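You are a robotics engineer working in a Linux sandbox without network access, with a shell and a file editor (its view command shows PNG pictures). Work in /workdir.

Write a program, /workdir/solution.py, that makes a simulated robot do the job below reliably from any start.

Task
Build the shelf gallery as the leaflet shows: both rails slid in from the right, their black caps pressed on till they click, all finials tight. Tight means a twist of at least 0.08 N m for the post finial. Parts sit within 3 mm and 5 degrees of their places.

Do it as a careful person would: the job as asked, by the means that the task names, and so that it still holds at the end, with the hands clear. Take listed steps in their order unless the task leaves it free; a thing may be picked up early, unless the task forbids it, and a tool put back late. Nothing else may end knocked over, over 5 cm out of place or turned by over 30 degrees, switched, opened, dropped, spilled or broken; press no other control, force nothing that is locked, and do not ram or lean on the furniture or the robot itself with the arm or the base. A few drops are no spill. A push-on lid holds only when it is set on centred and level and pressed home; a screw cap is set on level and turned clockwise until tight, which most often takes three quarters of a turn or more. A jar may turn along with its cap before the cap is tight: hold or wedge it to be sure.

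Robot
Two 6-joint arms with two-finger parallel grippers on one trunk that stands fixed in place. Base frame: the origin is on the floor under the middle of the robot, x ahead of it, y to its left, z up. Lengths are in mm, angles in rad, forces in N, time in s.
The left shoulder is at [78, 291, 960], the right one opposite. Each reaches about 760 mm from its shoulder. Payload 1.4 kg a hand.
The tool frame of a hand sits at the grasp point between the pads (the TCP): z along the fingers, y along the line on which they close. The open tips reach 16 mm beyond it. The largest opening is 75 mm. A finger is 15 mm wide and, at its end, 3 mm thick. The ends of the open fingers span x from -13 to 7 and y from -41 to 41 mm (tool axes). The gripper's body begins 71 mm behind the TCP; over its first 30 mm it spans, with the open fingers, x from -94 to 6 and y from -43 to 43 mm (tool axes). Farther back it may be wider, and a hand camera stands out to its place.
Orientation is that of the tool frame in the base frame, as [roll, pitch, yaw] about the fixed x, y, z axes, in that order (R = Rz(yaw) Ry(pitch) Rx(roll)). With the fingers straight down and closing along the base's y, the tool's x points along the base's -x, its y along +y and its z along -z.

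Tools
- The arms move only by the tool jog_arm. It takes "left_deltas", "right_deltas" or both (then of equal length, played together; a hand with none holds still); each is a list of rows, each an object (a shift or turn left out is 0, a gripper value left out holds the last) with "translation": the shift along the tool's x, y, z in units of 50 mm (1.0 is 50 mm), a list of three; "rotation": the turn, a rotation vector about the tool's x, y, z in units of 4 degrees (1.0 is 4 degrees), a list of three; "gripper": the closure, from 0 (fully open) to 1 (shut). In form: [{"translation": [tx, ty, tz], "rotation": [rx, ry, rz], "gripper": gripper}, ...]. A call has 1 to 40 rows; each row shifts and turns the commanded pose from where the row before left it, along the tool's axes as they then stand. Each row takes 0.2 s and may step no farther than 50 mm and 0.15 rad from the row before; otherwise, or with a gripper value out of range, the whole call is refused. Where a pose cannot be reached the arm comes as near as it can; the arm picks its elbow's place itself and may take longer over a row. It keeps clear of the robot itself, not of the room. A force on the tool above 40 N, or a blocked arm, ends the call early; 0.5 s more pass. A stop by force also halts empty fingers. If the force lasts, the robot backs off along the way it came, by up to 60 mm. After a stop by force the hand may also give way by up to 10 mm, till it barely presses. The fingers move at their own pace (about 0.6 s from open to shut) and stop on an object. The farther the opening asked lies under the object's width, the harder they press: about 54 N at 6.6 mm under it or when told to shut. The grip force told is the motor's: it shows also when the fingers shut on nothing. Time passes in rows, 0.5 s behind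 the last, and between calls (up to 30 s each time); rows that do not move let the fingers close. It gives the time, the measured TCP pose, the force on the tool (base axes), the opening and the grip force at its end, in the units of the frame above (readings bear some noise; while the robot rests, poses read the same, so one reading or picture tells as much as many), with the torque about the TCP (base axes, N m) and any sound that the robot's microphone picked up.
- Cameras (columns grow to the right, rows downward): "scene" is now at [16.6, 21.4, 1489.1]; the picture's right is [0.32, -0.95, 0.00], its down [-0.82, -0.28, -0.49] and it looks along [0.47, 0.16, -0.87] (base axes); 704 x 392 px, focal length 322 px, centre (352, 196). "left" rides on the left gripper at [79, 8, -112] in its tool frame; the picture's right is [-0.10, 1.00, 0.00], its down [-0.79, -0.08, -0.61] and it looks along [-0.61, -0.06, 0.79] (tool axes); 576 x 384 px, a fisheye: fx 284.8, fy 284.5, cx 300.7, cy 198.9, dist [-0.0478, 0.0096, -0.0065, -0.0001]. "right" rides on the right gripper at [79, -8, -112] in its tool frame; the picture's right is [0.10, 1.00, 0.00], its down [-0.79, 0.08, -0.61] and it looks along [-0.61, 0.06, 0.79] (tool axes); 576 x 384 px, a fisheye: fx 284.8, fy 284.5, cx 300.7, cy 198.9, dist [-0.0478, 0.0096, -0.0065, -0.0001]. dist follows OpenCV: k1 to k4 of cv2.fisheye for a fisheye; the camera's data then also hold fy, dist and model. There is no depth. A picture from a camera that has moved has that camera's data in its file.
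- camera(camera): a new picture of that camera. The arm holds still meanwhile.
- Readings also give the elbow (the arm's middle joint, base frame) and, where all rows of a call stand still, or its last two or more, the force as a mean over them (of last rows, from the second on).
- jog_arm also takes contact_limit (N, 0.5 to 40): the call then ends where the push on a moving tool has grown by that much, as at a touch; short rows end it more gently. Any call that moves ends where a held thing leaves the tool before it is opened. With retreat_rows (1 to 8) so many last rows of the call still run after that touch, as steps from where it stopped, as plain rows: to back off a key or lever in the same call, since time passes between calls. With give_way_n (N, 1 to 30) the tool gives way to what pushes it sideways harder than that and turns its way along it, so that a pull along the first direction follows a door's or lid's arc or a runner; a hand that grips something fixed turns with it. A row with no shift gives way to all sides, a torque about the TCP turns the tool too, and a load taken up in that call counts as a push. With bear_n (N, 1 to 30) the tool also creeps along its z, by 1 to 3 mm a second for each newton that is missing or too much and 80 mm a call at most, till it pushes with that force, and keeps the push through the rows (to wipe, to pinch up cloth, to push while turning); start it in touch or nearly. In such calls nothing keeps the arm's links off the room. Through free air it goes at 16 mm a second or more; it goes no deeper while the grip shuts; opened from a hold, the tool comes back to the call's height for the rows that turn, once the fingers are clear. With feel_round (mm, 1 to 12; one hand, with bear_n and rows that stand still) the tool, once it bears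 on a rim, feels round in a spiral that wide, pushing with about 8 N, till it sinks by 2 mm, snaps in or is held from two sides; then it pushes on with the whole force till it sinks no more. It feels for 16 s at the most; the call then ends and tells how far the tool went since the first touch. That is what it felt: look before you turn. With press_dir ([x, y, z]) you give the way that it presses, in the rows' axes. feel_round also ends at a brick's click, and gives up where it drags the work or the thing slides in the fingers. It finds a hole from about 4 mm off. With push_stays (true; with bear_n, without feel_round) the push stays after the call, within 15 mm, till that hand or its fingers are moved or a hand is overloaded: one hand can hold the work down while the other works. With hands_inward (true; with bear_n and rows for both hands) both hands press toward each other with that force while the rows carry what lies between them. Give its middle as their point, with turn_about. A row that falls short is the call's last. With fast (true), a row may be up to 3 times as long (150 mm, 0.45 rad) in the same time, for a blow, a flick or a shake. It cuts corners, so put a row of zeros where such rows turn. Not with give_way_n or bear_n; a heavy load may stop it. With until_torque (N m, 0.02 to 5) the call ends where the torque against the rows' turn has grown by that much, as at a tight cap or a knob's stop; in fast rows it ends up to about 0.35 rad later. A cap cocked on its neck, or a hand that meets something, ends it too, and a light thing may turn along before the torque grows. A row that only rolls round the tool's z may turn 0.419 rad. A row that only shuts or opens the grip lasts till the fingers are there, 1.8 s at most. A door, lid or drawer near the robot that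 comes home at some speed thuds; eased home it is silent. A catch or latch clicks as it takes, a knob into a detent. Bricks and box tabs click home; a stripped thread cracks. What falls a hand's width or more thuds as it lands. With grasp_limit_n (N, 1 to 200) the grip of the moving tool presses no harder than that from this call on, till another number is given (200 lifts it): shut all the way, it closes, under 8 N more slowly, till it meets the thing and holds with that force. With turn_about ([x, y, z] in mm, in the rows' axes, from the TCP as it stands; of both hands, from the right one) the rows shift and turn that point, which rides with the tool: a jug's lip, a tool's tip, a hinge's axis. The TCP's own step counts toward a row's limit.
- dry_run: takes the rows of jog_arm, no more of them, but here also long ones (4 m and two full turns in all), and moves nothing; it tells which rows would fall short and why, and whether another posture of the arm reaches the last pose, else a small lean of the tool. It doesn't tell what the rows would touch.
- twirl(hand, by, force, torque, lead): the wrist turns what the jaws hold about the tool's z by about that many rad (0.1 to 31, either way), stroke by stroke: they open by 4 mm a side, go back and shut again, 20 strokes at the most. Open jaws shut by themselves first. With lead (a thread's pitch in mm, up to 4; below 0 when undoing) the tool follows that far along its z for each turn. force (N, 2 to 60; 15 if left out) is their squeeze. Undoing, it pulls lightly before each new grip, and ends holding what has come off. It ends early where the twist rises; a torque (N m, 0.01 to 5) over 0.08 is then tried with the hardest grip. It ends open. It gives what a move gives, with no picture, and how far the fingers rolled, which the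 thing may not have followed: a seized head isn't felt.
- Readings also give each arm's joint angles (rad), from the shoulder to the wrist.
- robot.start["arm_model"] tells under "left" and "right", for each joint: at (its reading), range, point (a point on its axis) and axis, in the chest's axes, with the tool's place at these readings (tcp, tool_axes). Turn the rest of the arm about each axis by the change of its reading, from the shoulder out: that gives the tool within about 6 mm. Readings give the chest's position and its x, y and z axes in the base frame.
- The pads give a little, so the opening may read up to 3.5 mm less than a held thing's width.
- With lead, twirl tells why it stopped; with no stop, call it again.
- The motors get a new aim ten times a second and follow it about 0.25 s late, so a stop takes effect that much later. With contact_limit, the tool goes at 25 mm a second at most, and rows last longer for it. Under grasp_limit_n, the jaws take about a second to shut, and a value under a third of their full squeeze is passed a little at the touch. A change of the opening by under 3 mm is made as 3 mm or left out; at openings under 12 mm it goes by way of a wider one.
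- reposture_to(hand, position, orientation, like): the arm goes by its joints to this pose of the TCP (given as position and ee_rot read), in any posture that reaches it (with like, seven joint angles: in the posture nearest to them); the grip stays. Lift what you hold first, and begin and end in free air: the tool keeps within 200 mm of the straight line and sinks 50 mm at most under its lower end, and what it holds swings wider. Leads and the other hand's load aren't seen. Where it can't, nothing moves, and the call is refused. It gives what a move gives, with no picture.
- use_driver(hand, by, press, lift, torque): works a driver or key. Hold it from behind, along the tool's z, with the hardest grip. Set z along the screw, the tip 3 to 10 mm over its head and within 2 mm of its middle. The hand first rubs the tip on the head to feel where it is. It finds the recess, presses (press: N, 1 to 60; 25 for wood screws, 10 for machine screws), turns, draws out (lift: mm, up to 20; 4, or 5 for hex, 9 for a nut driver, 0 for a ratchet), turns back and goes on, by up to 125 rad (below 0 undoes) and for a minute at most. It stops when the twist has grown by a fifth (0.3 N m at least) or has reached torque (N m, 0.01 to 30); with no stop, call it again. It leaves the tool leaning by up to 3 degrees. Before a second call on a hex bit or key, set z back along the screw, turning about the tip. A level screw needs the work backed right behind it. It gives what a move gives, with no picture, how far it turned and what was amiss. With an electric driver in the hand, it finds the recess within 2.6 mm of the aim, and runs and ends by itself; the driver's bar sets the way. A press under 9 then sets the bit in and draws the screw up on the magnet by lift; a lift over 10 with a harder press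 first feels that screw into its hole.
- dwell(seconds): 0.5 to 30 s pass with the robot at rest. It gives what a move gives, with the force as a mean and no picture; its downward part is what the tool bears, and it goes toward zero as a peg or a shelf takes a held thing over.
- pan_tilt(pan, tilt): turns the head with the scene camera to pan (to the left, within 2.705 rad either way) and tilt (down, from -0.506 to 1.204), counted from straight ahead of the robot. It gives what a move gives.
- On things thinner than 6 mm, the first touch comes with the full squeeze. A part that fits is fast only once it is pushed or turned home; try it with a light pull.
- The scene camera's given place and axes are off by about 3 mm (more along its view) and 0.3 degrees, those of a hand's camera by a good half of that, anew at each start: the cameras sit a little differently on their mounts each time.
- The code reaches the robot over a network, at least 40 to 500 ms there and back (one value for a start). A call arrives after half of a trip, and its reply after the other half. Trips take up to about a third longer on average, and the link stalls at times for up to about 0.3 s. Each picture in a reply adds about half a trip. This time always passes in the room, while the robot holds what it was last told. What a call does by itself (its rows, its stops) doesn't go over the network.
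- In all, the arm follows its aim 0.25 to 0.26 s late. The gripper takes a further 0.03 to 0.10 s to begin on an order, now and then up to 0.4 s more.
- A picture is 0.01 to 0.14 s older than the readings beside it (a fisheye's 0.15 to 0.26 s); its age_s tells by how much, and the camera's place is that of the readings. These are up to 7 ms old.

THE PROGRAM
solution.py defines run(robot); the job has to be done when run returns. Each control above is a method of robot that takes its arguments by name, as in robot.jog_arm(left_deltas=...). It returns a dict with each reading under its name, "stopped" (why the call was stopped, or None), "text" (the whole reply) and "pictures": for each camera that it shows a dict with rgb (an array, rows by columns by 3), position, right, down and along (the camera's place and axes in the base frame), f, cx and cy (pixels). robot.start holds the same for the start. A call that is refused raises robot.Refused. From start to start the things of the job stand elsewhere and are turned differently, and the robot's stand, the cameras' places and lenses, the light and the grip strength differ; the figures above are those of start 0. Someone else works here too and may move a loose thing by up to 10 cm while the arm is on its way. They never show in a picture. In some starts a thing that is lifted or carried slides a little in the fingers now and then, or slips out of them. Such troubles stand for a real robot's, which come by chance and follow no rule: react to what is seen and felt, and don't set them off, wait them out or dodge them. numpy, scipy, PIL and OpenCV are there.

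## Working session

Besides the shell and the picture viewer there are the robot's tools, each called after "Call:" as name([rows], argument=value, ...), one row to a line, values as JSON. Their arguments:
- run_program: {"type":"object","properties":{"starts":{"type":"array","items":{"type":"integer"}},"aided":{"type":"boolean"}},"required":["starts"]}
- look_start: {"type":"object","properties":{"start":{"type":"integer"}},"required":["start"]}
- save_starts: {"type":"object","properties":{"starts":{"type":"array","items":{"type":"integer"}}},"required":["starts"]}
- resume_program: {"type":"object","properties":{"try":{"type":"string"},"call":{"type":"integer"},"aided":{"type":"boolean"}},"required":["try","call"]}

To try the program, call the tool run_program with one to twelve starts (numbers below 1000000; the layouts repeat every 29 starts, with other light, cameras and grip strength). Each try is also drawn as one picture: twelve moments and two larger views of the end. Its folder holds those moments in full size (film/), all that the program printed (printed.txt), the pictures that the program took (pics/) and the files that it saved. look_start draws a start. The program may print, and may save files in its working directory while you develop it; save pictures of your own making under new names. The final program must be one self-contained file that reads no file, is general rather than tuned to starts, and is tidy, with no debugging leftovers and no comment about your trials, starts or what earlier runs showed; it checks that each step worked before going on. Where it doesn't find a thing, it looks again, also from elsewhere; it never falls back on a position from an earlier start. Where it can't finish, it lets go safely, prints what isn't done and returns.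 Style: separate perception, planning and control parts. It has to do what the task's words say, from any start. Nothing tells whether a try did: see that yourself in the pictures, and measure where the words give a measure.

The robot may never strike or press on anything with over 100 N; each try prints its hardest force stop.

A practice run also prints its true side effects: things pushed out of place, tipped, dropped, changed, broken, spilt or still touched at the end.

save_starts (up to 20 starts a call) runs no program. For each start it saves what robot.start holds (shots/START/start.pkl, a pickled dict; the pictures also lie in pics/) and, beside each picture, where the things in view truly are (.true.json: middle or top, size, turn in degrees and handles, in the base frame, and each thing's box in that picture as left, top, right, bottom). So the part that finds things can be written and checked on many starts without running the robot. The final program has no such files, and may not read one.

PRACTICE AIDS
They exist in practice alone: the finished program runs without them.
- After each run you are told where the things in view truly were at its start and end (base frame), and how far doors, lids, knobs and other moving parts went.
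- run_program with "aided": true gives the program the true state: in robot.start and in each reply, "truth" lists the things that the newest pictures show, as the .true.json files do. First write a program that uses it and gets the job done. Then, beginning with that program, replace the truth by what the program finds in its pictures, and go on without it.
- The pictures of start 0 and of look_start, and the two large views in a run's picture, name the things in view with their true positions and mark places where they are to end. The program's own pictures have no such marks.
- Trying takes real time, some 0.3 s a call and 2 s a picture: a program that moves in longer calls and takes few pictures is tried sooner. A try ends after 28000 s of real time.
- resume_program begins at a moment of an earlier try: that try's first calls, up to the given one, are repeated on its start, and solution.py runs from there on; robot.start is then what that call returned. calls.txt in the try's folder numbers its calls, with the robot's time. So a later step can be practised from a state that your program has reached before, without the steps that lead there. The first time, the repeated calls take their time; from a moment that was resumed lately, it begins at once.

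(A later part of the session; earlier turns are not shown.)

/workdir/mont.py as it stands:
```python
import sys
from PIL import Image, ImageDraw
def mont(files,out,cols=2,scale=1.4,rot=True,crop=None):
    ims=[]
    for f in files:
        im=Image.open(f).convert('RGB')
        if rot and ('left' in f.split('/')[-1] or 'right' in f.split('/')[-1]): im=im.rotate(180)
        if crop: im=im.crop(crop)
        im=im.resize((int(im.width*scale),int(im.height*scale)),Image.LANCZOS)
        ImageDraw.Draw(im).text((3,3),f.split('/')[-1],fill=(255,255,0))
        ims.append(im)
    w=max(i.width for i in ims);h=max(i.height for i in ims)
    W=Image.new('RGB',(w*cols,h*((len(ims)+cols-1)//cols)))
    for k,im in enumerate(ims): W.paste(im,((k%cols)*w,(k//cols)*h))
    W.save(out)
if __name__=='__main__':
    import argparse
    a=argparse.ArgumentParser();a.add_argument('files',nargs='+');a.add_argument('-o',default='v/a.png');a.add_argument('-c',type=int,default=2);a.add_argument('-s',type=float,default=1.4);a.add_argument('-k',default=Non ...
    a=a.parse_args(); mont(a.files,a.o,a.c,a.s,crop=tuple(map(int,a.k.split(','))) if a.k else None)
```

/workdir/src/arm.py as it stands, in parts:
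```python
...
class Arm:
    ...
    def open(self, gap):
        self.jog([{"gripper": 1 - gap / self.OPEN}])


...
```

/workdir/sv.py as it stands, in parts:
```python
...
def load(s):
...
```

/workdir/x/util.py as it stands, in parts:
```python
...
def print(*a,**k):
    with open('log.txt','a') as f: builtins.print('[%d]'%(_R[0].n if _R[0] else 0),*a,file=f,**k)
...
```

```bash
cd /workdir && cat src/kin.py src/room.py; cat build.py b.sh bx.sh
```

```text
import contextlib
import itertools
import math
import numpy as np
import cv2
from scipy.ndimage import minimum_filter1d
from scipy.sparse.csgraph import dijkstra
from scipy.spatial import ConvexHull

# ----------------------------------------------------------------------------
# Geometry helpers
# ----------------------------------------------------------------------------
UP = np.array([0.0, 0.0, 1.0])


def vec(*values):
    return np.array(values, float)


def unit(v):
    v = np.asarray(v, float)
    return v / max(np.linalg.norm(v), 1e-12)


def rot_x(a):
    c, s = math.cos(a), math.sin(a)
    return np.array([[1, 0, 0], [0, c, -s], [0, s, c]])


def rot_y(a):
    c, s = math.cos(a), math.sin(a)
    return np.array([[c, 0, s], [0, 1, 0], [-s, 0, c]])


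def rot_z(a):
    c, s = math.cos(a), math.sin(a)
    return np.array([[c, -s, 0], [s, c, 0], [0, 0, 1]])


def rot_exp(v):
    return cv2.Rodrigues(np.asarray(v, float).reshape(3, 1))[0]


def rot_log(R):
    w = vec(R[2, 1] - R[1, 2], R[0, 2] - R[2, 0], R[1, 0] - R[0, 1]) / 2
    s, c = np.linalg.norm(w), (np.trace(R) - 1) / 2
    if s < 1e-6:
        return w if c > 0 else cv2.Rodrigues(np.ascontiguousarray(R))[0].ravel()
    return w / s * math.atan2(s, c)


def roll_pitch_yaw(R):
    return [math.atan2(R[2, 1], R[2, 2]), math.atan2(-R[2, 0], math.hypot(R[2, 1], R[2, 2])), math.atan2(R[1, 0], R[0, 0])]


def pose(R=None, p=None):
    T = np.eye(4)
    if R is not None:
        T[:3, :3] = R
    if p is not None:
        T[:3, 3] = p
    return T


def inverse(T):
    return pose(T[:3, :3].T, -T[:3, :3].T @ T[:3, 3])


def apply(T, points):
    return np.asarray(points, float) @ T[:3, :3].T + T[:3, 3]


def shifted(T, shift):
    return pose(T[:3, :3], T[:3, 3] + shift)


def blend(A, B, t):
    R = A[:3, :3] @ rot_exp(t * rot_log(A[:3, :3].T @ B[:3, :3]))
    return pose(R, (1 - t) * A[:3, 3] + t * B[:3, 3])


def twist(x):
    """Pose for a shift x[:3] and a rotation vector x[3:6]."""
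    return pose(rot_exp(x[3:6]), x[:3])


def untwist(T):
    return np.concatenate([T[:3, 3], rot_log(T[:3, :3])])


def pose_gap(A, B):
    """Distance (mm) and angle (rad) between two poses."""
    return np.linalg.norm(A[:3, 3] - B[:3, 3]), np.linalg.norm(rot_log(A[:3, :3].T @ B[:3, :3]))


def wrap(a, period=2 * math.pi):
    return (a + period / 2) % period - period / 2


def heading(a):
    return vec(math.cos(a), math.sin(a), 0)


def tool_axes(z, y):
    """Orientation with the fingers along z, closing as nearly as possible along y."""
    z = unit(z)
    y = unit(y - z * np.dot(y, z))
    return np.column_stack([np.cross(y, z), y, z])


def tool_down(yaw=0.0, lean=0.0):
    """Fingers down, camera on the side opposite to `yaw`; `lean` swings the tips towards `yaw`."""
    return rot_z(yaw) @ rot_y(-lean) @ np.diag([-1.0, 1.0, -1.0])


# ----------------------------------------------------------------------------
# Arm kinematics (both arms in the right arm's sign convention)
# ----------------------------------------------------------------------------
ARM_BASE = {"left": vec(60, 300, 960), "right": vec(60, -300, 960)}
SHOULDER_OUT, UPPER_ARM, WRIST_DROP = 20.0, 264.0, 74.0
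FOREARM = vec(245, 0, 60)
TCP_FROM_WRIST = vec(44, 0, 166.3)
JOINT_LOW = vec(-2.5, -1.536, 0.035, -1.536, -1.536, -2.059)
JOINT_HIGH = vec(2.5, 2.059, 3.054, 1.536, 1.536, 2.059)
STRETCHED_ELBOW = 0.35
JOINT_STIFFNESS = vec(80, 80, 80, 10, 10, 10)


def arm_chain(side, q):
    """Tool pose, a point on each joint's axis, and the axes."""
    R1 = rot_z(q[0])
    shoulder = ARM_BASE[side] + R1[:, 0] * SHOULDER_OUT
    elbow = shoulder + R1 @ rot_y(q[1]) @ vec(0, 0, UPPER_ARM)
    wrist = elbow + R1 @ rot_y(q[1] + q[2] - math.pi / 2) @ FOREARM
    R4 = R1 @ rot_y(q[1] + q[2] + q[3] - math.pi)
    centre = wrist - R4[:, 2] * WRIST_DROP
    R = R4 @ rot_x(-q[4]) @ rot_z(-q[5]) @ np.diag([-1.0, 1.0, -1.0])
    points = np.array([ARM_BASE[side], shoulder, elbow, wrist, centre, centre])
    axes = np.array([UP, R1[:, 1], R1[:, 1], R1[:, 1], -R4[:, 0], R[:, 2]])
    return pose(R, centre + R @ TCP_FROM_WRIST), points, axes


def bearing_of(point, side):
    return np.arctan2(point[..., 1] - ARM_BASE[side][1], point[..., 0] - ARM_BASE[side][0])


def forward(side, q):
    return arm_chain(side, q)[0]


def jacobian(side, q):
    T, points, axes = arm_chain(side, q)
    return np.vstack([np.cross(axes, T[:3, 3] - points).T, axes.T])


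def solve_joints(side, T):
    """Elbow-up joint angles for tool poses (..., 4, 4); NaN where one lies beyond the arm's length."""
    R = T[..., :3, :3]
    centre = T[..., :3, 3] - R @ TCP_FROM_WRIST - ARM_BASE[side]
    q0 = np.arctan2(centre[..., 1], centre[..., 0])
    c, s = np.cos(q0)[..., None], np.sin(q0)[..., None]
    ahead, across = c * R[..., 0, :] + s * R[..., 1, :], c * R[..., 1, :] - s * R[..., 0, :]
    pitch = np.arctan2(-ahead[..., 2], -R[..., 2, 2])
    q4 = -np.arcsin(np.clip(across[..., 2], -1, 1))
    q5 = np.arctan2(across[..., 0], across[..., 1])
    r = np.hypot(centre[..., 0], centre[..., 1]) + WRIST_DROP * np.sin(pitch) - SHOULDER_OUT
    h = centre[..., 2] + WRIST_DROP * np.cos(pitch)
    fore = math.hypot(FOREARM[0], FOREARM[2])
    cos_bend = (r * r + h * h - UPPER_ARM ** 2 - fore ** 2) / (2 * UPPER_ARM * fore)
    bend = np.arccos(np.where(np.abs(cos_bend) <= 1, cos_bend, np.nan))
    q1 = np.arctan2(r, h) - np.arctan2(fore * np.sin(bend), UPPER_ARM + fore * cos_bend)
    q2 = bend + math.atan2(FOREARM[2], FOREARM[0])
    return np.stack([q0, q1, q2, wrap(pitch + math.pi - q1 - q2), q4, q5], -1)


def joint_margin(q):
    """How far (rad) joint angles lie inside their ranges and off the stretched elbow; -1 for NaN."""
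    margin = np.minimum(np.minimum(q - JOINT_LOW, JOINT_HIGH - q).min(-1), (q[..., 2] - STRETCHED_ELBOW) / 2)
    return np.nan_to_num(margin, nan=-1.0)


def gravity_load(side, q):
    """Torque (N m) that the arm's own weight puts on each joint."""
    T, points, axes = arm_chain(side, q)
    centres = np.array([(points[1] + points[2]) / 2, (points[2] + points[3]) / 2, 0.3 * points[3] + 0.7 * points[4],
                        apply(T, vec(-44, 0, -150)), apply(T, vec(-30, 0, -80))])
    weights = vec(1.3, 0.9, 0.4, 0.4, 0.7) * 9.81e-3
    levers = np.array([weights[max(j - 1, 0):] @ (centres[max(j - 1, 0):] - points[j]) for j in range(6)])
    return levers[:, 0] * axes[:, 1] - levers[:, 1] * axes[:, 0]


# ----------------------------------------------------------------------------
# Planning: clearances, and routes between postures
# ----------------------------------------------------------------------------
def beads_along(*heights_and_radii):
    """Balls (x, y, z, radius) on a part's axis, which stand in for it in clearance checks."""
    return np.array([(0, 0, z, r) for z, r in heights_and_radii], float)


BEADS = {POST: beads_along((7, 7.5), (19, 14), *[(z, 11) for z in (31, 43, 55, 67, 79)], (91, 5)),
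         FINIAL: beads_along((7, 11), (22.6, 9.2)),
         CAP: beads_along((7, 8), (17, 8)),
         RAIL: beads_along((4, 8), *[(z, 4.5) for z in np.arange(15, RAIL_LENGTH, 8)])}
FINGER_SOLIDS = FINGERS[1].solids + FINGER_ROOTS[1].solids
CAMERA_BODY = Solid([(x, y, z) for x, z in ((86, -101), (100, -120), (81, -136), (66, -117)) for y in (-20, 20)])
HAND_SOLIDS = [box((-94, 8), (-48, 48), (-125, -66)), box((-84, -4), (-40, 40), (-200, -125)),
               box((0, 78), (-16, 16), (-150, -112)), CAMERA_BODY]
HAND_SHAPE = Shape("black", HAND_SOLIDS)
FINGER_PROBES = np.array([(x, y, z) for z, back, thick in ((16, -4.4, 3), (8, -9.5, 4), (0, -15, 5.4), (-11, -24.4, 7.2),
                                                           (-24, -31, 13), (-37, -38, 18), (-50, -60, 25))
                          for x in (7, back) for y in (0, thick)])
HAND_PROBES = np.vstack([s.corners for s in HAND_SOLIDS] +
                        [[(x, y, -66) for x in (-94, -60, -26, 8) for y in (-48, -16, 16, 48)]])
HAND_BEADS = vec((-65, 0, -95, 58), (-20, 0, -95, 58), (40, 0, -130, 30), (84, 0, -120, 30))
LINK_RADIUS = 66.0
ROBOT_BLOCKS = [(pose(p=vec(40, 0, 815)), vec(123, 453, 33)), (pose(p=vec(0, 0, 1200)), vec(50, 50, 360))] + \
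               [(pose(p=base - 35 * UP), vec(52, 52, 80)) for base in ARM_BASE.values()]


def carried(T, points):
    """Points (k, 3) under each of the poses (n, 4, 4)."""
    return points @ T[..., :3, :3].swapaxes(-1, -2) + T[..., None, :3, 3]


def placed_beads(T, beads):
    points = carried(T, beads[:, :3])
    return np.concatenate([points, np.broadcast_to(beads[:, 3:], points.shape[:-1] + (1,))], -1)


def bead_gap(a, b):
    """Least distance between the balls a (n, k, 4) and the balls b (m, 4), for each n."""
    square = (a[..., :3] ** 2).sum(-1)[..., None] + (b[:, :3] ** 2).sum(-1) - 2 * a[..., :3] @ b[:, :3].T
    return (np.sqrt(np.maximum(square, 0)) - a[..., 3:] - b[:, 3]).min((1, 2), initial=1e3)


def link_beads(side, q):
    """Balls along the upper arm, the forearm and the wrist, for postures (n, 6)."""
    def limb(length, angle):
        return length * np.column_stack([np.sin(angle) * np.cos(q[:, 0]), np.sin(angle) * np.sin(q[:, 0]), np.cos(angle)])
    shoulder = ARM_BASE[side] + limb(SHOULDER_OUT, math.pi / 2 + 0 * q[:, 0])
    elbow = shoulder + limb(UPPER_ARM, q[:, 1])
    knuckle = elbow + limb(FOREARM[2], q[:, 1] + q[:, 2] - math.pi / 2)
    wrist = knuckle + limb(FOREARM[0], q[:, 1] + q[:, 2])
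    centre = wrist + limb(WRIST_DROP, q[:, 1:4].sum(1))
    points = np.stack([shoulder + t * (elbow - shoulder) for t in (0.4, 0.6, 0.8, 1)] +
                      [knuckle + t * (wrist - knuckle) for t in (0, 0.25, 0.5, 0.75, 1)] + [centre], 1)
    return np.concatenate([points, np.full(points.shape[:2] + (1,), LINK_RADIUS)], -1)


class Room:
    """What one arm has to keep clear of: things, clutter, the table, the robot and, if given, the other arm.

    `shunned` are tool poses at which things went wrong."""

    TIP_LEEWAY = 4.0

    def __init__(self, model, things, clutter, other=None, shunned=()):
        self.model, self.clutter, self.shunned = model, clutter, shunned
        self.blocks = list(ROBOT_BLOCKS)
        beads = [np.zeros((0, 4))]
        for thing in things:
            if thing.kind in BEADS:
                beads.append(placed_beads(thing.pose, BEADS[thing.kind]))
            else:
                self.blocks += [(thing.pose @ pose(p=s.middle), np.ptp(s.corners, axis=0) / 2) for s in thing.shape.solids]
        self.other = np.zeros((0, 4))
        if other is not None:
            fingers = [(x, s * (other.gap / 2 + y), z, r) for s in (1, -1)
                       for x, y, z, r in ((0, 2, 8, 10), (-8, 3, -10, 18), (-20, 10, -42, 32))]
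            self.other = np.vstack([placed_beads(other.pose, np.vstack([HAND_BEADS, fingers])),
                                    link_beads(other.side, other.q[None] + other.model.offsets)[0]])
        self.beads = np.vstack(beads + [self.other])

    def above_ground(self, points):
        """Distance of points from the table, the clutter, the fixtures and the robot's stand."""
        gap = points[..., 2] - self.clutter.height(points[..., :2])
        for T, half in self.blocks:
            out = np.abs(apply(inverse(T), points)) - half
            gap = np.minimum(gap, np.linalg.norm(np.maximum(out, 0), axis=-1) + np.minimum(out.max(-1), 0))
        return gap

    def hand_clearance(self, tools, gap):
        """Room around the hand at tool poses (n, 4, 4); the fingertips count as a little farther off the ground."""
        probes = np.vstack([FINGER_PROBES * vec(1, s, 1) + vec(0, s * gap / 2, 0) for s in (1, -1)] + [HAND_PROBES])
        clear = (self.above_ground(carried(tools, probes)) + self.TIP_LEEWAY * (probes[:, 2] > 4)).min(1)
        at = tools[:, :3, 3]
        near = self.beads[np.linalg.norm(self.beads[:, :3] - np.clip(self.beads[:, :3], at.min(0), at.max(0)), axis=1) < 280]
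        local = (near[:, :3] - at[:, None]) @ tools[:, :3, :3]
        beyond = np.abs(local[..., 1]) - gap / 2
        folded = np.stack([local[..., 0], np.maximum(beyond, 0), local[..., 2]], -1)
        distance = np.min([s.distance(folded) for s in FINGER_SOLIDS], axis=0)
        distance = np.where(beyond < 0, np.hypot(distance, beyond), distance)
        distance = np.min([distance] + [s.distance(local) for s in HAND_SOLIDS], axis=0)
        return np.minimum(clear, (distance - near[:, 3]).min(1, initial=1e3))

    def part_clearance(self, kind, poses):
        beads = placed_beads(poses, BEADS[kind])
        return np.minimum((self.above_ground(beads[..., :3]) - beads[..., 3]).min(1), bead_gap(beads, self.beads))

    def link_clearance(self, q):
        return bead_gap(link_beads(self.model.side, q + self.model.offsets), self.other)

    def other_clearance(self, tools):
        """Room between the other arm and this one, at tool poses (n, 4, 4)."""
        postures = np.nan_to_num(self.model.rough_joints(tools))
        return np.minimum(self.link_clearance(postures), bead_gap(placed_beads(tools, HAND_BEADS), self.other))

    def clearance(self, q, gap, held=None):
        """Room around the arm and what it holds, at postures (n, 6)."""
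        tools = np.array([self.model.tool(one, 0.0) for one in q])
        clear = np.minimum(self.hand_clearance(tools, gap), self.link_clearance(q))
        return clear if held is None else np.minimum(clear, self.part_clearance(held.kind, tools @ held.local))


JOINT_LEVERS = vec(450, 450, 350, 220, 160, 130)
TRAVEL_CLEARANCE, ROOMY = 25.0, 50.0


def joint_steps(waypoints, step):
    out = [waypoints[0]]
    for a, b in zip(waypoints, waypoints[1:]):
        out += list(np.linspace(a, b, int(np.abs(b - a).max() / step) + 2)[1:])
    return np.array(out)


def postures_above(model, q):
    """Postures with the tool turned as at q, but higher and, where need be, nearer to the robot."""
    T = model.tool(q)
    found = []
    for rise in (25, 70, 130, 200):
        tools = np.array([shifted(T, rise * UP - back * heading(q[0])) for back in range(0, 200, 20)])
        postures = model.rough_joints(tools)
        found += list(postures[joint_margin(postures) > 0.04][:1])
    back = np.array([shifted(T, -d * T[:3, 2]) for d in (40, 100)])
    return found + [p for p in model.rough_joints(back) if joint_margin(p) > 0.04]


def hub_postures(model):
    tools = [pose(tool_down(bearing + turn, 0.25), ARM_BASE[model.side] + 370 * heading(bearing) + 20 * UP)
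             for bearing in np.radians(np.arange(-60, 61, 30)) for turn in (-1.3, 0, 1.3)]
    return [q for q in model.rough_joints(np.array(tools)) if joint_margin(q) > 0.04]


def plan_route(room, start, goal, gap, held, widening):
    """Waypoints (postures) of a short and roomy way from start to goal, or None.

    Near the ends it may be tight, but it has to get wider by `widening` mm for each mm."""
    nodes = np.array([start, goal] + postures_above(room.model, start) + postures_above(room.model, goal) +
                     hub_postures(room.model))
    cost = np.linalg.norm((nodes[:, None] - nodes) * JOINT_LEVERS, axis=-1) + 30
    at_ends = room.clearance(nodes[:2], gap, held)
    checked = set()
    for _ in range(250):
        _, previous = dijkstra(cost, indices=0, return_predecessors=True)
        if previous[1] < 0:
            break
        chain = [1]
        while chain[0] != 0:
            chain.insert(0, previous[chain[0]])
        edges = [edge for edge in zip(chain, chain[1:]) if edge not in checked]
        if not edges:
            return list(nodes[chain[1:]])
        edge = min(edges, key=lambda edge: cost[edge])
        path = joint_steps(nodes[list(edge)], 0.025)
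        from_ends = np.linalg.norm((path[:, None] - nodes[:2]) * JOINT_LEVERS, axis=-1)
        needed = np.minimum((at_ends - 2.5 + widening * from_ends).min(1), TRAVEL_CLEARANCE)
        clear = room.clearance(path, gap, held)
        cost[edge] *= np.inf if (clear < needed).any() else 1 + 4 * ramp(clear, ROOMY, TRAVEL_CLEARANCE / 2).mean()
        checked.add(edge)
    return None


def insight(eyes, focus):
    """What views from the eyes (..., 3) tell of a point's place, as information matrices."""
    sight = focus - eyes
    square = (sight ** 2).sum(-1)[..., None, None]
    return (np.eye(3) - sight[..., :, None] * sight[..., None, :] / square) * 180 ** 2 / np.maximum(square, 150 ** 2)


def doubt(information, axis):
    """The error (about mm) that is left of a point's place, mainly across an axis."""
    weights = np.eye(3) - 0.8 * np.outer(axis, axis)
    return np.sqrt(np.einsum("ij,...ji", weights, np.linalg.inv(information + 0.03 * np.eye(3))) / 2)


def share_seen(eye, points, bodies):
    return (first_hit([(shape, shifted(T, -eye)) for shape, T in bodies], points - eye, 0.5)[0] >= 1).mean()


def plan_lookouts(room, present, points, bodies, known, axis):
    """Tool poses from which the camera, looking past the bodies, adds most to what is `known` of some points.

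    Returns the best few, each with what will be known then."""
    model, focus = room.model, points.mean(0)
    bearing = bearing_of(focus, model.side)
    tools = [present]
    for turn, lean, aside in itertools.product(range(-120, 121, 15), (-15, 0, 15, 30, 45, 60), (-0.55, 0, 0.55)):
        R = tool_down(bearing + math.radians(turn), math.radians(lean))
        tools += [pose(R, focus - R @ (model.mount[:3, 3] + reach * unit(vec(ahead, aside, 1))))
                  for reach in (170, 210, 260, 320, 400) for ahead in (-0.16, -0.38)]
    tools = np.array(tools)
    q = model.rough_joints(tools)
    seen = (focus - tools[:, :3, 3])[:, None] @ tools[:, :3, :3] - model.mount[:3, 3]
    ahead, aside = (seen[:, 0, k] / seen[:, 0, 2] for k in (0, 1))
    usable = (joint_margin(q) > 0.08) & (seen[:, 0, 2] > 0) & (np.abs(ahead + 0.27) < 0.17) & (np.abs(aside) < 0.7)
    tools, q = tools[usable], q[usable]
    eyes = (tools @ model.mount)[:, :3, 3]
    gains = insight(eyes, focus)
    extra = 1 + 0.2 * np.abs(aside[usable]) + 0.15 * (np.flatnonzero(usable) > 0) + 0.3 * ramp(joint_margin(q), 0.35, 0.1)
    cost = doubt(known + gains, axis) * extra
    cost[np.minimum(room.hand_clearance(tools, 75.0), room.link_clearance(q)) < 28] = np.inf
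    found = []
    for k in np.argsort(cost)[:min(np.isfinite(cost).sum(), 120)]:
        then = known + gains[k] * share_seen(eyes[k], points, bodies) ** 3
        found.append((doubt(then, axis) * extra[k], tools[k], then))
    return [entry[1:] for entry in sorted(found, key=lambda entry: entry[0])[:6]]
import sys
parts=[open(f'/workdir/src/{f}.py').read() for f in open('/workdir/src/ORDER').read().split()]
parts+=[open(f).read() for f in sys.argv[1:]]
src=''.join(parts); compile(src,'solution.py','exec')
open('/workdir/solution.py','w').write(src); print(src.count('\n'),'lines')
#!/bin/bash
# b.sh [runs/NNN_startS call]
cd /workdir; echo "RESUME='/workdir/$1/ck_$2.pkl'" > x/cfg.py; python build.py x/util.py x/cfg.py
#!/bin/bash
cd /workdir; echo "RESUME='/workdir/$1/ck_$2.pkl'" > x/cfg.py; python build.py x/util.py x/cfg.py x/extra.py
```

```bash
cd /workdir && cat src/grasp.py; sed -n 120,175p x/util.py
```

```text
# ----------------------------------------------------------------------------
# Planning: grasps, and chains of grasps that bring a part to its place
# ----------------------------------------------------------------------------
class Grasps:
    """Tool poses in a part's frame: for each grasp, its copies under the part's symmetry."""

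    def __init__(self, entries, spins):
        self.spins = np.radians(spins)
        self.tools = np.array([pose(rot_z(a)) for a in self.spins]) @ np.array([entry[0] for entry in entries])[:, None]
        self.widths, self.costs = (np.array([entry[k] for entry in entries]) for k in (1, 2))


def across(height, pitch, depth, spin=0):
    """The fingers close across the axis at `height`, with that point `depth` beyond the TCP."""
    return pose(tool_down(math.radians(spin), math.radians(pitch)), UP * height) @ pose(p=-UP * depth)


def astride(height, pitch, overlap):
    """Like `across`, with the fingertips reaching `overlap` past the axis where the pitch allows."""
    axis = across(height, pitch, 0)[2, :3]
    past = unit(UP - axis * axis[2])
    return across(height, pitch, np.clip(((FINGERTIPS @ past).max() - overlap) / max(past[2], 0.05), 6, 16))


def over_post(pitch):
    """Across a finial, with the fingertips just clear of the post under it."""
    T = across(0, pitch, 9.5)
    return shifted(T, UP * (3.5 - apply(T, FINGERTIPS)[:, 2].min()))


def end_to_end(middle, depth, flip):
    return pose(tool_axes(vec(1, 0, 0), UP * flip), vec(-depth, 0, middle))


FINGERTIPS = np.array([(x, y, 16.0) for x in (-4.4, 6.5) for y in (-3, 3)])
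ALL_ROUND = range(0, 360, 8)
GRASPS = {
    POST: Grasps([(across(height, pitch, depth, spin), POST_WIDTH, cost) for spin in (0, 90) for pitch in range(-138, 139, 6)
                  for height, depth, cost in ((64, 0, 0.0), (76, 0, 0.3), (66, 8, 0.6), (80, 10, 2.0))], (0, 180)),
    FINIAL: Grasps([(across(8, pitch, depth), FINIAL_WIDTH, cost) for pitch in range(-150, 151, 6)
                    for depth, cost in ((5, 0.0), (9.5, 0.5))] +
                   [(end_to_end(16, 9, flip), 31.8, 2.0) for flip in (1, -1)], ALL_ROUND),
    CAP: Grasps([(astride(height, pitch, 4.3), 15.2, cost) for pitch in range(-174, 181, 6)
                 for height, cost in ((11, 0.0), (14, 0.5))] +
                [(end_to_end(12, 10, flip), CAP_LENGTH, 2.0) for flip in (1, -1)], ALL_ROUND),
    RAIL: Grasps([(astride(height, side * pitch, overlap), RAIL_WIDTH, cost + extra) for side in (1, -1) for pitch in range(48, 133, 7)
                  for height, cost in ((150, 0.0), (176, 0.7), (120, 1.0)) for overlap, extra in ((10, 0), (4, 1))],
                 ALL_ROUND)}
HOLDING = Grasps([(astride(middle + aside, side * pitch, 8), RAIL_WIDTH, 0.0) for middle in (55.5, 135.5) for aside in (-16, -8, 8, 16)
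                  for side in (1, -1) for pitch in range(69, 112, 7)], ALL_ROUND)
TURNING = Grasps([(over_post(pitch), FINIAL_WIDTH, 0.0) for pitch in range(-60, 79, 6)], ALL_ROUND)
FINGER_ROOM = 16.0
APPROACH = 35.0
HOP_COST = 4.0


def with_approach(tools):
    """Tool poses (..., 4, 4), those from which the fingers close in on them, and those a little above."""
    back, above = tools.copy(), tools.copy()
    back[..., :3, 3] -= APPROACH * tools[..., :3, 2]
    above[..., 2, 3] += 20
    return [tools, back, above]


def rate_tools(room, stages, gap, reserve=1.0):
    """Cost of taking the tool through stages (each n poses); inf where less than the reserve of room is left."""
    margin = np.min([joint_margin(room.model.rough_joints(tools)) for tools in stages], axis=0)
    cost = np.full(len(margin), np.inf)
    index, clear = np.flatnonzero(margin > 0.025 * reserve), np.inf
    for tools in stages:
        if len(index):
            clear = np.minimum(clear, room.hand_clearance(tools[index], gap))
            index, clear = index[clear > 3 * reserve], clear[clear > 3 * reserve]
    if len(index):
        axes = stages[0][index, :3, :3]
        cost[index] = (4 * ramp(margin[index], 0.3, 0) ** 2 + 4 * ramp(clear, 12, 3) ** 2 +
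                       1.5 * (1 + axes[:, 2, 2]) + 4 * axes[:, 2, 1] ** 2)
        for T in room.shunned:
            near = np.linalg.norm(stages[0][index, :3, 3] - T[:3, 3], axis=1) < 120
            cost[index] += near * ramp((axes * T[:3, :3]).sum((1, 2)), 2.6, 2.95)
    return cost


def rate_grasps(room, grasps, poses, stages=with_approach):
    """Cost of each grasp's copies, for a part that passes through the poses."""
    cost = np.full(grasps.tools.shape[:2], np.inf)
    tools = poses[0] @ grasps.tools
    for width in np.unique(grasps.widths):
        mask = (grasps.widths == width)[:, None] & (tools[..., 2, 2] < -0.1)
        passed = stages(tools[mask]) + [T @ grasps.tools[mask] for T in poses[1:]]
        cost[mask] = rate_tools(room, passed, width + FINGER_ROOM)
    return cost


class Hop:
    """One arm takes a part with the tool at `grasp` in the part's frame, and brings the part to `target`."""

    def __init__(self, side, grasp, width, target, stance, cost):
        self.side, self.grasp, self.width, self.target, self.stance, self.cost = side, grasp, width, target, stance, cost


def plan_hop(rooms, thing, goal_costs, resting_places):
    """The first hop of the cheapest chain to the goal, or None.

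    `goal_costs` holds each arm's costs of the grasps there; `resting_places()` yields (pose, stance) pairs."""
    grasps = GRASPS[thing.kind]
    here = {side: rate_grasps(room, grasps, [thing.pose]) for side, room in rooms.items()}
    nowhere = np.full(grasps.tools.shape[:2], np.inf)
    places = [(thing.pose, thing.stance), (None, None)]
    costs = [[here[side].min(1) for side in rooms], [goal_costs.get(side, nowhere).min(1) for side in rooms]]
    if np.min(np.sum(costs, axis=0) + grasps.costs) > 1.5 * HOP_COST:
        for T, stance in resting_places():
            places.append((T, stance))
            costs.append([rate_grasps(room, grasps, [T]).min(1) for room in rooms.values()])
    costs = np.array(costs) + grasps.costs / 2
    edges = np.array([(one + costs).min((1, 2)) for one in costs]) + HOP_COST
    edges[:, 2:] += [1.5 * (stance.name == "upright" and thing.kind is POST) for _, stance in places[2:]]
    total, following = dijkstra(edges.T, indices=1, return_predecessors=True)
    if not np.isfinite(total[0]):
        return None
    arm, grasp = np.unravel_index((costs[0] + costs[following[0]]).argmin(), costs[0].shape)
    side = list(rooms)[arm]
    return Hop(side, grasps.tools[grasp, here[side][grasp].argmin()], grasps.widths[grasp], *places[following[0]], total[0])


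STAGING_AIMS = [(370, 0), (330, 170), (330, -170), (450, 330), (450, -330)]


def free_spots(things, clutter, area):
    """Points on the table or on the rail rest, and how much even, free ground lies round each."""
    xy = np.stack(np.meshgrid(np.arange(max(area[0][0] + 55, 250), 620, 12.0),
                              np.arange(max(area[0][1] + 90, -480), 480, 12.0)), -1).reshape(-1, 2)
    ground = ground_height([t for t in things if t.kind is RAIL_REST], xy)
    free = np.linalg.norm(xy[:, None] - Room(None, things, clutter).beads[:, :2], axis=-1).min(1, initial=100.0)
    for radius in (90, 75, 60, 45, 30, 15):
        around = xy[:, None] + ring(radius, 0, 16)[:, :2]
        uneven = np.maximum(ground_height(things, around), clutter.height(around)) != ground[:, None]
        free[uneven.any(1)] = np.minimum(free, radius - 15)[uneven.any(1)]
    free[ground_height(things, xy) != ground] = 0
    return np.column_stack([xy, ground]), np.minimum(free, 70)


def resting_places(thing, things, clutter, area):
    """Poses in which a part may be set down near a few handy spots, each with its stance."""
    others = [t for t in things if t is not thing]
    room, (spots, free) = Room(None, others, clutter), free_spots(others, clutter, area)
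    for aim in STAGING_AIMS:
        spot = spots[(np.linalg.norm(spots[:, :2] - aim, axis=1) - 3 * free + 1e4 * (free < 25)).argmin()]
        for stance in thing.kind.stances:
            for turn in np.radians(np.arange(0, 360, 30)) if stance.name == "lying" or thing.kind is POST else [0.0]:
                for local in stance.poses[:2 if thing.kind is POST and stance.name == "lying" else 1]:
                    T = pose(rot_z(turn), spot) @ local
                    if not stance.on_table and room.part_clearance(thing.kind, shifted(T, 12 * UP)[None])[0] > 6:
                        yield T, stance


CATCH_POINTS = {POST: (60, 70, 80), FINIAL: (6.6, 22.6), CAP: (11,)}
CATCH_WIDTH = 34.0


def plan_catch(room, thing):
    """A cost, and a tool pose that just catches hold of a far part with level fingers, however the part is turned."""
    bearing = bearing_of(thing.middle, room.model.side)
    tools = np.array([pose(tool_down(bearing + math.radians(turn), math.radians(lean)), apply(thing.pose, height * UP)) @
                      pose(p=-depth * UP) for turn in range(-60, 61, 5) for lean in range(10, 85, 2)
                      for height in CATCH_POINTS[thing.kind] for depth in (5, 8, 10.5, 13)])
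    beads = placed_beads(thing.pose, BEADS[thing.kind])
    local = (beads[:, :3] - tools[:, None, :3, 3]) @ tools[:, :3, :3]
    missed = np.maximum(np.min([solid.distance(local * vec(1, 0, 1)) for solid in FINGER_SOLIDS], axis=0), 0)
    half = np.where(missed < beads[:, 3], np.sqrt(np.maximum(beads[:, 3] ** 2 - missed ** 2, 0)), -1e3)
    high, low = (local[..., 1] + half).max(1), (local[..., 1] - half).min(1)
    tools[:, :3, 3] += tools[:, :3, 1] * (high + low)[:, None] / 2
    cost = rate_tools(room, with_approach(tools), CATCH_WIDTH + FINGER_ROOM, 0.3) + (high - low) / 8
    cost += 6 * ramp(np.take_along_axis(local[..., 2], half.argmax(1)[:, None], 1)[:, 0], 5, 13) ** 2
    cost[high - low > CATCH_WIDTH + 3] = np.inf
    return cost.min(), tools[cost.argmin()]


def haul_targets(thing, tool, side, spots, free):
    """Poses of a part that is drawn to the free spots, and their costs.

    The hand leans as it did at the pose `tool`; with a small part it may straighten up if it has to."""
    spots, free = spots[free >= 40][::3], free[free >= 40][::3]
    turns = bearing_of(spots, side) - bearing_of(thing.middle, side)
    cost = np.abs(np.linalg.norm((spots - ARM_BASE[side])[:, :2], axis=1) - 450) / 30 - free / 15
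    tilts, targets = [0.0] if thing.kind is POST else [0.0, 0.3, 0.6], []
    for tilt in tilts:
        T = pose(rot_exp(tilt * unit(np.cross(UP, tool[:3, 2])))) @ thing.pose
        foot = vec(*apply(T, thing.shape.middle)[:2], apply(T, thing.shape.corners)[:, 2].min())
        targets += [pose(rot_z(turn), spot) @ shifted(T, -foot) for turn, spot in zip(turns, spots)]
    return np.array(targets), np.concatenate([cost + 30 * tilt for tilt in tilts])


def plan_standoff(room, T, gap):
    """A pose straight back from the tool pose T, if possible with the fingers well clear of everything.

    It is turned a little where the joints' ranges call for that."""
    for turn in [np.zeros(3)] + [angle * axis for angle in (0.05, -0.05, 0.1, -0.1, 0.2, -0.2) for axis in np.eye(3)]:
        tools = np.array([T @ pose(rot_exp(turn), -back * UP) for back in np.arange(APPROACH - 10, 101, 10)])
        tools = tools[joint_margin(room.model.rough_joints(tools)) > 0.03]
        if len(tools):
            return tools[np.minimum(room.hand_clearance(tools, gap), TRAVEL_CLEARANCE).argmax()]
    return T


def rate_giving(model, tools, point, force):
    """Cost of how far the soft joints give when the tool exerts a force at a point."""
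    costs = []
    for q in model.rough_joints(tools):
        _, origins, axes = arm_chain(model.side, q + model.offsets)
        levers = np.cross(axes, point - origins)
        gives = levers @ force / 1000 / JOINT_STIFFNESS
        costs.append(8 * np.abs(gives).max() + (np.linalg.norm(gives @ levers) / 40) ** 2)
    return np.array(costs)


def rate_pressing(room, grasps, poses, force):
    """Like `rate_grasps`, for a part that is to be pressed on with a force at the first of the poses."""
    cost = rate_grasps(room, grasps, poses)
    usable = np.isfinite(cost)
    cost[usable] += rate_giving(room.model, poses[0] @ grasps.tools[usable], poses[0][:3, 3], force)
    return cost


def plan_hold(room, rail, force):
    """A tool pose that grips a seated rail between two posts to exert a force along it, or None."""
    cost, tools = rate_pressing(room, HOLDING, [rail.pose], force), rail.pose @ HOLDING.tools
    tools, cost = tools[np.isfinite(cost)], cost[np.isfinite(cost)]
    if len(tools):
        cost[(room.hand_clearance(tools, RAIL_WIDTH) < 8.5) | (room.other_clearance(tools) < 15)] = np.inf
    return tools[cost.argmin()] if np.isfinite(cost).any() else None


def plan_stroke(rooms, seat):
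    """The longest easy clockwise stroke round a finial at the pose `seat`: a side, and tool poses in the seat's frame."""
    best = 1.0, None, None
    for side, room in rooms.items():
        for tools, cost in zip(TURNING.tools, rate_grasps(room, TURNING, [seat])):
            for first in np.flatnonzero(np.isfinite(cost)):
                order = (first - np.arange(len(cost))) % len(cost)
                worth = np.cumsum(1 - cost[order] / 4.5)
                if worth.max() > best[0]:
                    best = worth.max(), side, tools[order[:worth.argmax() + 1]]
    return best[1:]


FINGER_END = np.array([(x, y * (3 + 0.165 * up), 16 - up) for up in np.arange(0, 21, 2.0) for y in (-1, 0, 1)
                       for x in np.linspace(-4.4 - 0.78 * up, 6.5, 6)])


def plan_prod(room, points, way, force):
    """A cost, and tool poses with the shut fingers' flank behind a rail's head at each of the points, to push along `way`."""
    axes = np.array([tool_down(math.radians(yaw), math.radians(lean)) @ rot_z(math.radians(spin))
                     for yaw in range(0, 360, 12) for lean in range(0, 76, 12) for spin in range(0, 360, 45)])
    axes = axes[axes[:, :, 2] @ way > -0.1]
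    ways, centre = way @ axes, vec(-1.5, 0, 10)
    ahead = ways @ (FINGER_END - centre).T
    touching = ((FINGER_END - centre) ** 2).sum(1) - ahead ** 2 < 7 ** 2
    reach = axes @ centre + np.outer(np.where(touching, ahead, -np.inf).max(1), way)
    stages = [np.array([pose(R, point - r) for R, r in zip(axes, reach)]) for point in points]
    cost = rate_tools(room, stages + with_approach(stages[0])[1:], 0.0) - 2 * np.abs(ways[:, 1])
    usable = np.isfinite(cost)
    cost[usable] += 2 * rate_giving(room.model, stages[-1][usable], points[-1], force * way)
    return cost.min(), [tools[cost.argmin()] for tools in stages]
    fin=Job.finish
    def fin2(s,seat):
        if seat in _skip: _skip.discard(seat); return True
        ok=fin(s,seat); print('DONE' if ok else 'FAILED',seat.name,'t=%.0f'%robot.t,true_off(seat)); save_state(s,'ck_%d.pkl'%robot.n); return ok
    Job.finish=fin2
    if 'EXTRA' in globals(): EXTRA(robot)
    rec=Job.recover
    def rec2(s,trouble,tried):
        tb=traceback.extract_tb(trouble.__traceback__); print('SETBACK in',' '.join(f.name for f in tb[1:])); rec(s,trouble,tried)
    Job.recover=rec2
_skip=set(); _run=run
def run(robot):
    robot=Counting(robot); instrument(robot)
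    if robot.start.get('time',0)>1:
        init=Job.__init__; surv=Job.survey
        def init2(s,r): init(s,r); load_state(s,RESUME); _skip.update(s.fast)
        def surv2(s): Job.survey=surv
        Job.__init__=init2; Job.survey=surv2
        gather=Job.gather; Job.gather=lambda s: None if s.fast else gather(s)
    try: _run(robot)
    except Exception: print('CRASH',traceback.format_exc())
    builtins.print(open('log.txt').read().split('\n')[-2][:200])
```

```bash
cd /workdir && ls runs/054_start142/pics | sed -n 1,400p | awk 'NR%1==0' | grep -E "png" | sed -n 95,112p; ls runs/054_start142 | grep -E "my_08"; python - <<'E'
import pickle,numpy as np
for n in (82,83,84):
    d=pickle.load(open(f'runs/054_start142/sv_{n:03d}.pkl','rb')); print([(v[0],v[1],np.degrees(v[2]).round(1),v[3]) for v in d['views']])
d=pickle.load(open('runs/054_start142/ck_706.pkl','rb'))
for s,a in d['arms'].items(): print(s,a['x'].round(3))
E
cat src/calib.py | sed -n 1,75p
```

```text
1764_left.png
1768_left.png
1772_left.png
1776_left.png
1783_right.png
1787_right.png
1791_right.png
1795_right.png
179_left.png
1800_right.png
1804_right.png
1808_right.png
1812_right.png
1816_right.png
1840_left.png
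184_left.png
1855_left.png
1859_right.png
my_080_sight_lying_finial.jpg
my_081_sight_held_finial.jpg
my_082_sight_held_finial.jpg
my_083_gauge_board.jpg
my_084_gauge_board.jpg
my_085_refind_board_board.jpg
my_086_refind_board_board.jpg
my_087_sight_in_seat_finial.jpg
my_088_sight_in_seat_finial.jpg
my_089_sight_in_seat_finial.jpg
[(119, 'right', array([ 56.1,  47. , 116.9, -67.4,  59.6,  10.4]), 20.2), (118, 'left', array([ -9.7,  38.8,  67.8,  83.5,  16. , -66.4]), 74.6)]
[(120, 'right', array([ 34. ,  62.1,  28.4,  75. , -23.4, -81.7]), 36.2)]
[(120, 'right', array([ 34. ,  62.1,  28.4,  75. , -23.4, -81.7]), 36.2)]
left [-1.4000e-02 -2.3000e-02  1.5000e-02 -6.3000e-02 -3.9000e-02  8.0000e-03
  0.0000e+00  2.0000e-03 -3.0000e-03  8.0000e-03  5.0000e-03  1.2000e-02
 -1.4706e+01 -1.6400e+00  1.8200e-01  2.0000e-03 -4.0000e-03 -0.0000e+00
  1.3400e-01  7.7000e-02  1.6100e-01 -0.0000e+00 -0.0000e+00  0.0000e+00]
right [-1.3000e-02  6.0000e-03  5.0000e-03  8.5000e-02 -8.0000e-03 -6.0000e-03
  0.0000e+00  1.0000e-03 -2.0000e-03  1.1000e-02  4.0000e-03  1.2000e-02
  1.4709e+01  1.6410e+00  3.5400e-01 -3.0000e-03 -5.0000e-03 -0.0000e+00
  2.9500e-01  1.8400e-01 -1.3400e-01  1.0000e-03 -0.0000e+00 -0.0000e+00]


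# ----------------------------------------------------------------------------
# Perception: where an arm truly is, and the views of its camera
# ----------------------------------------------------------------------------
class ArmModel:
    """Maps the joint angles that the motors read to the true poses of tool and camera.

    Its parameters are the joints' offsets, their sag under load, and small misplacements of base and tool."""

    MEAN = np.concatenate([np.zeros(6), np.radians([0, 0.08, -0.2, 0.6, 0.25, 0.7]), np.zeros(12)])
    SPREAD = np.concatenate([np.radians([1, 1.2, 2.5, 3, 1, 3]), np.radians([0.01, 0.05, 0.3, 0.3, 0.2, 0.3]),
                             [10, 5, 3, 0.003, 0.003, 0.003], [1.5, 1.2, 1.2, 0.002, 0.002, 0.002]])

    def __init__(self, side):
        self.side = side
        self.mount = CAMERA_MOUNT[side]
        self.calibrated = False
        self.set(self.MEAN)

    def set(self, x):
        self.x = x.copy()
        self.offsets, self.sag = self.x[:6], self.x[6:12]
        at_base = pose(p=ARM_BASE[self.side])
        self.base, self.tip = at_base @ twist(x[12:18]) @ inverse(at_base), twist(x[18:24])

    def tool(self, q, load=None):
        load = gravity_load(self.side, q) if load is None else load
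        return self.base @ forward(self.side, q + self.offsets + self.sag * load) @ self.tip

    def rough_joints(self, T):
        """Readings for true tool poses (..., 4, 4), leaving out the sag."""
        return solve_joints(self.side, inverse(self.base) @ T @ inverse(self.tip)) - self.offsets

    def joints(self, T):
        q = self.rough_joints(T)
        return q if np.isnan(q).any() else q - self.sag * gravity_load(self.side, q)


class View:
    """A picture of a hand camera, with the arm's state at that moment and the bodies of the other hand."""

    def __init__(self, raw, model, q, gap, table_tint=None, occluders=()):
        self.picture, self.occluders = Picture(raw, table_tint), list(occluders)
        self.lens, self.model, self.q, self.gap = self.picture.lens, model, q, gap
        self.load = gravity_load(model.side, q)
        self.update()

    def update(self):
        """Takes over the arm model's present state."""
        self.tool = self.model.tool(self.q, self.load)
        self.camera = self.tool @ self.model.mount
        self.from_base, self.from_tool = inverse(self.camera), inverse(self.model.mount)
        self.hand_mask = self.picture.rim | self.mask_of(hand_bodies(self.model.side, self.gap), self.from_tool, 8)
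        fingers = self.mask_of(finger_bodies(self.gap), self.from_tool, 3 if self.model.calibrated else 8)
        self.picture.blocked = (self.hand_mask | fingers).astype(np.float32)

    def shows(self, points):
        """Which of the points (base frame) lie in the free part of the picture."""
        seen = apply(self.from_base, points)
        uv = self.lens.project(seen)
        inside = (seen[:, 2] > 5) & (uv > 2).all(1) & (uv < vec(self.lens.width - 3, self.lens.height - 3)).all(1)
        return inside & (read_along(self.picture.blocked, uv[:, None])[:, 0] < 0.5)

    def may_show(self, thing):
        seen = apply(self.from_base, thing.middle)
        reach = np.linalg.norm(seen)
        return seen[2] + thing.shape.radius > 0.5 * reach and reach < 600 + thing.shape.radius

    def mask_of(self, bodies, to_camera, grow):
        return silhouette(self.lens, [(shape, to_camera @ T) for shape, T in bodies], grow)


def fit_mount(model, views):
    """Finds the camera's place on the gripper from the outlines of the fingers."""
```

```bash
cd /workdir && ls runs/054_start142/pics | grep -E "^7[0-9][0-9]_" ; python mont.py runs/054_start142/film/06_1412s.png runs/054_start142/pics/756_right.png -o v/a.png -c 2 -s 1.3
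```

```text
702_right.json
702_right.png
706_left.json
706_left.png
724_left.json
724_left.png
729_right.json
729_right.png
733_right.json
733_right.png
734_left.json
734_left.png
738_right.json
738_right.png
766_right.json
766_right.png
780_right.json
780_right.png
785_left.json
785_left.png
786_right.json
786_right.png
798_right.json
798_right.pngTraceback (most recent call last):
  File "/workdir/mont.py", line 19, in <module>
    a=a.parse_args(); mont(a.files,a.o,a.c,a.s,crop=tuple(map(int,a.k.split(','))) if a.k else None)
                      ~~~~^^^^^^^^^^^^^^^^^^^^^^^^^^^^^^^^^^^^^^^^^^^^^^^^^^^^^^^^^^^^^^^^^^^^^^^^^^
  File "/workdir/mont.py", line 6, in mont
    im=Image.open(f).convert('RGB')
       ~~~~~~~~~~^^^
    fp = builtins.open(filename, "rb")
FileNotFoundError: [Errno 2] No such file or directory: 'runs/054_start142/pics/756_right.png'
```

View /workdir/v/a.png

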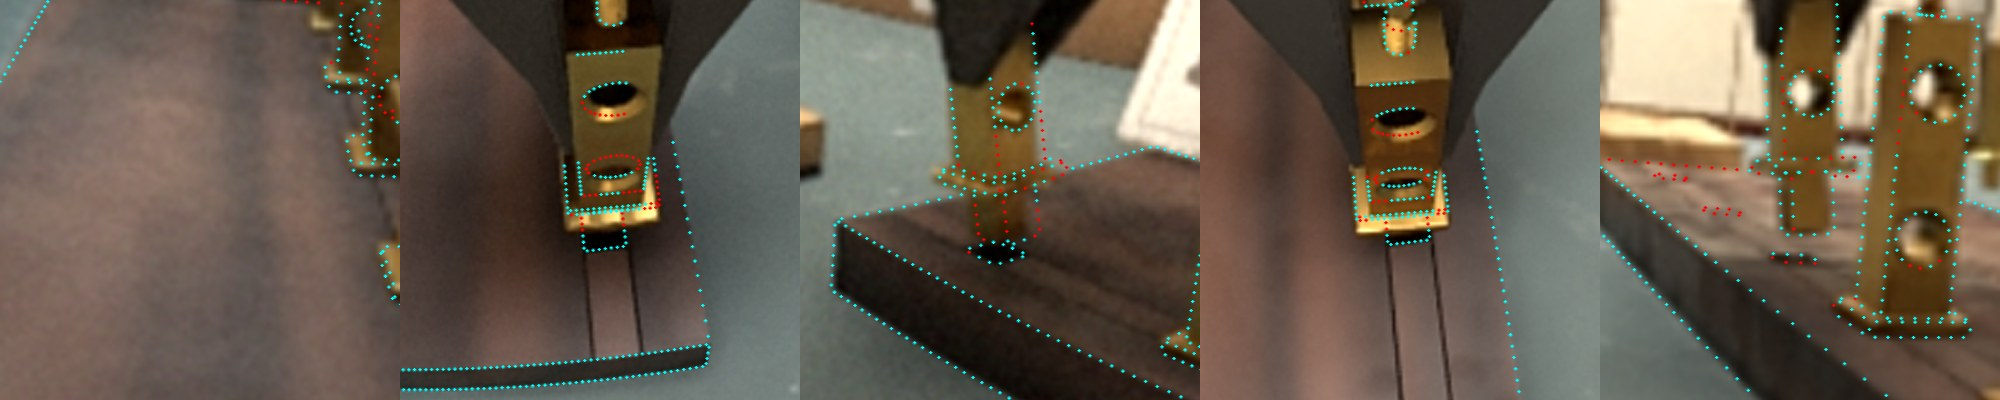

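```bash
cd /workdir && f=$(ls runs/054_start142/pics | grep png | grep -v "^000" | sort -n | sed -n 120p); echo $f; python mont.py runs/054_start142/film/06_1412s.png runs/054_start142/pics/$f -o v/a.png -c 2 -s 1.3
```

```text
813_right.png
```

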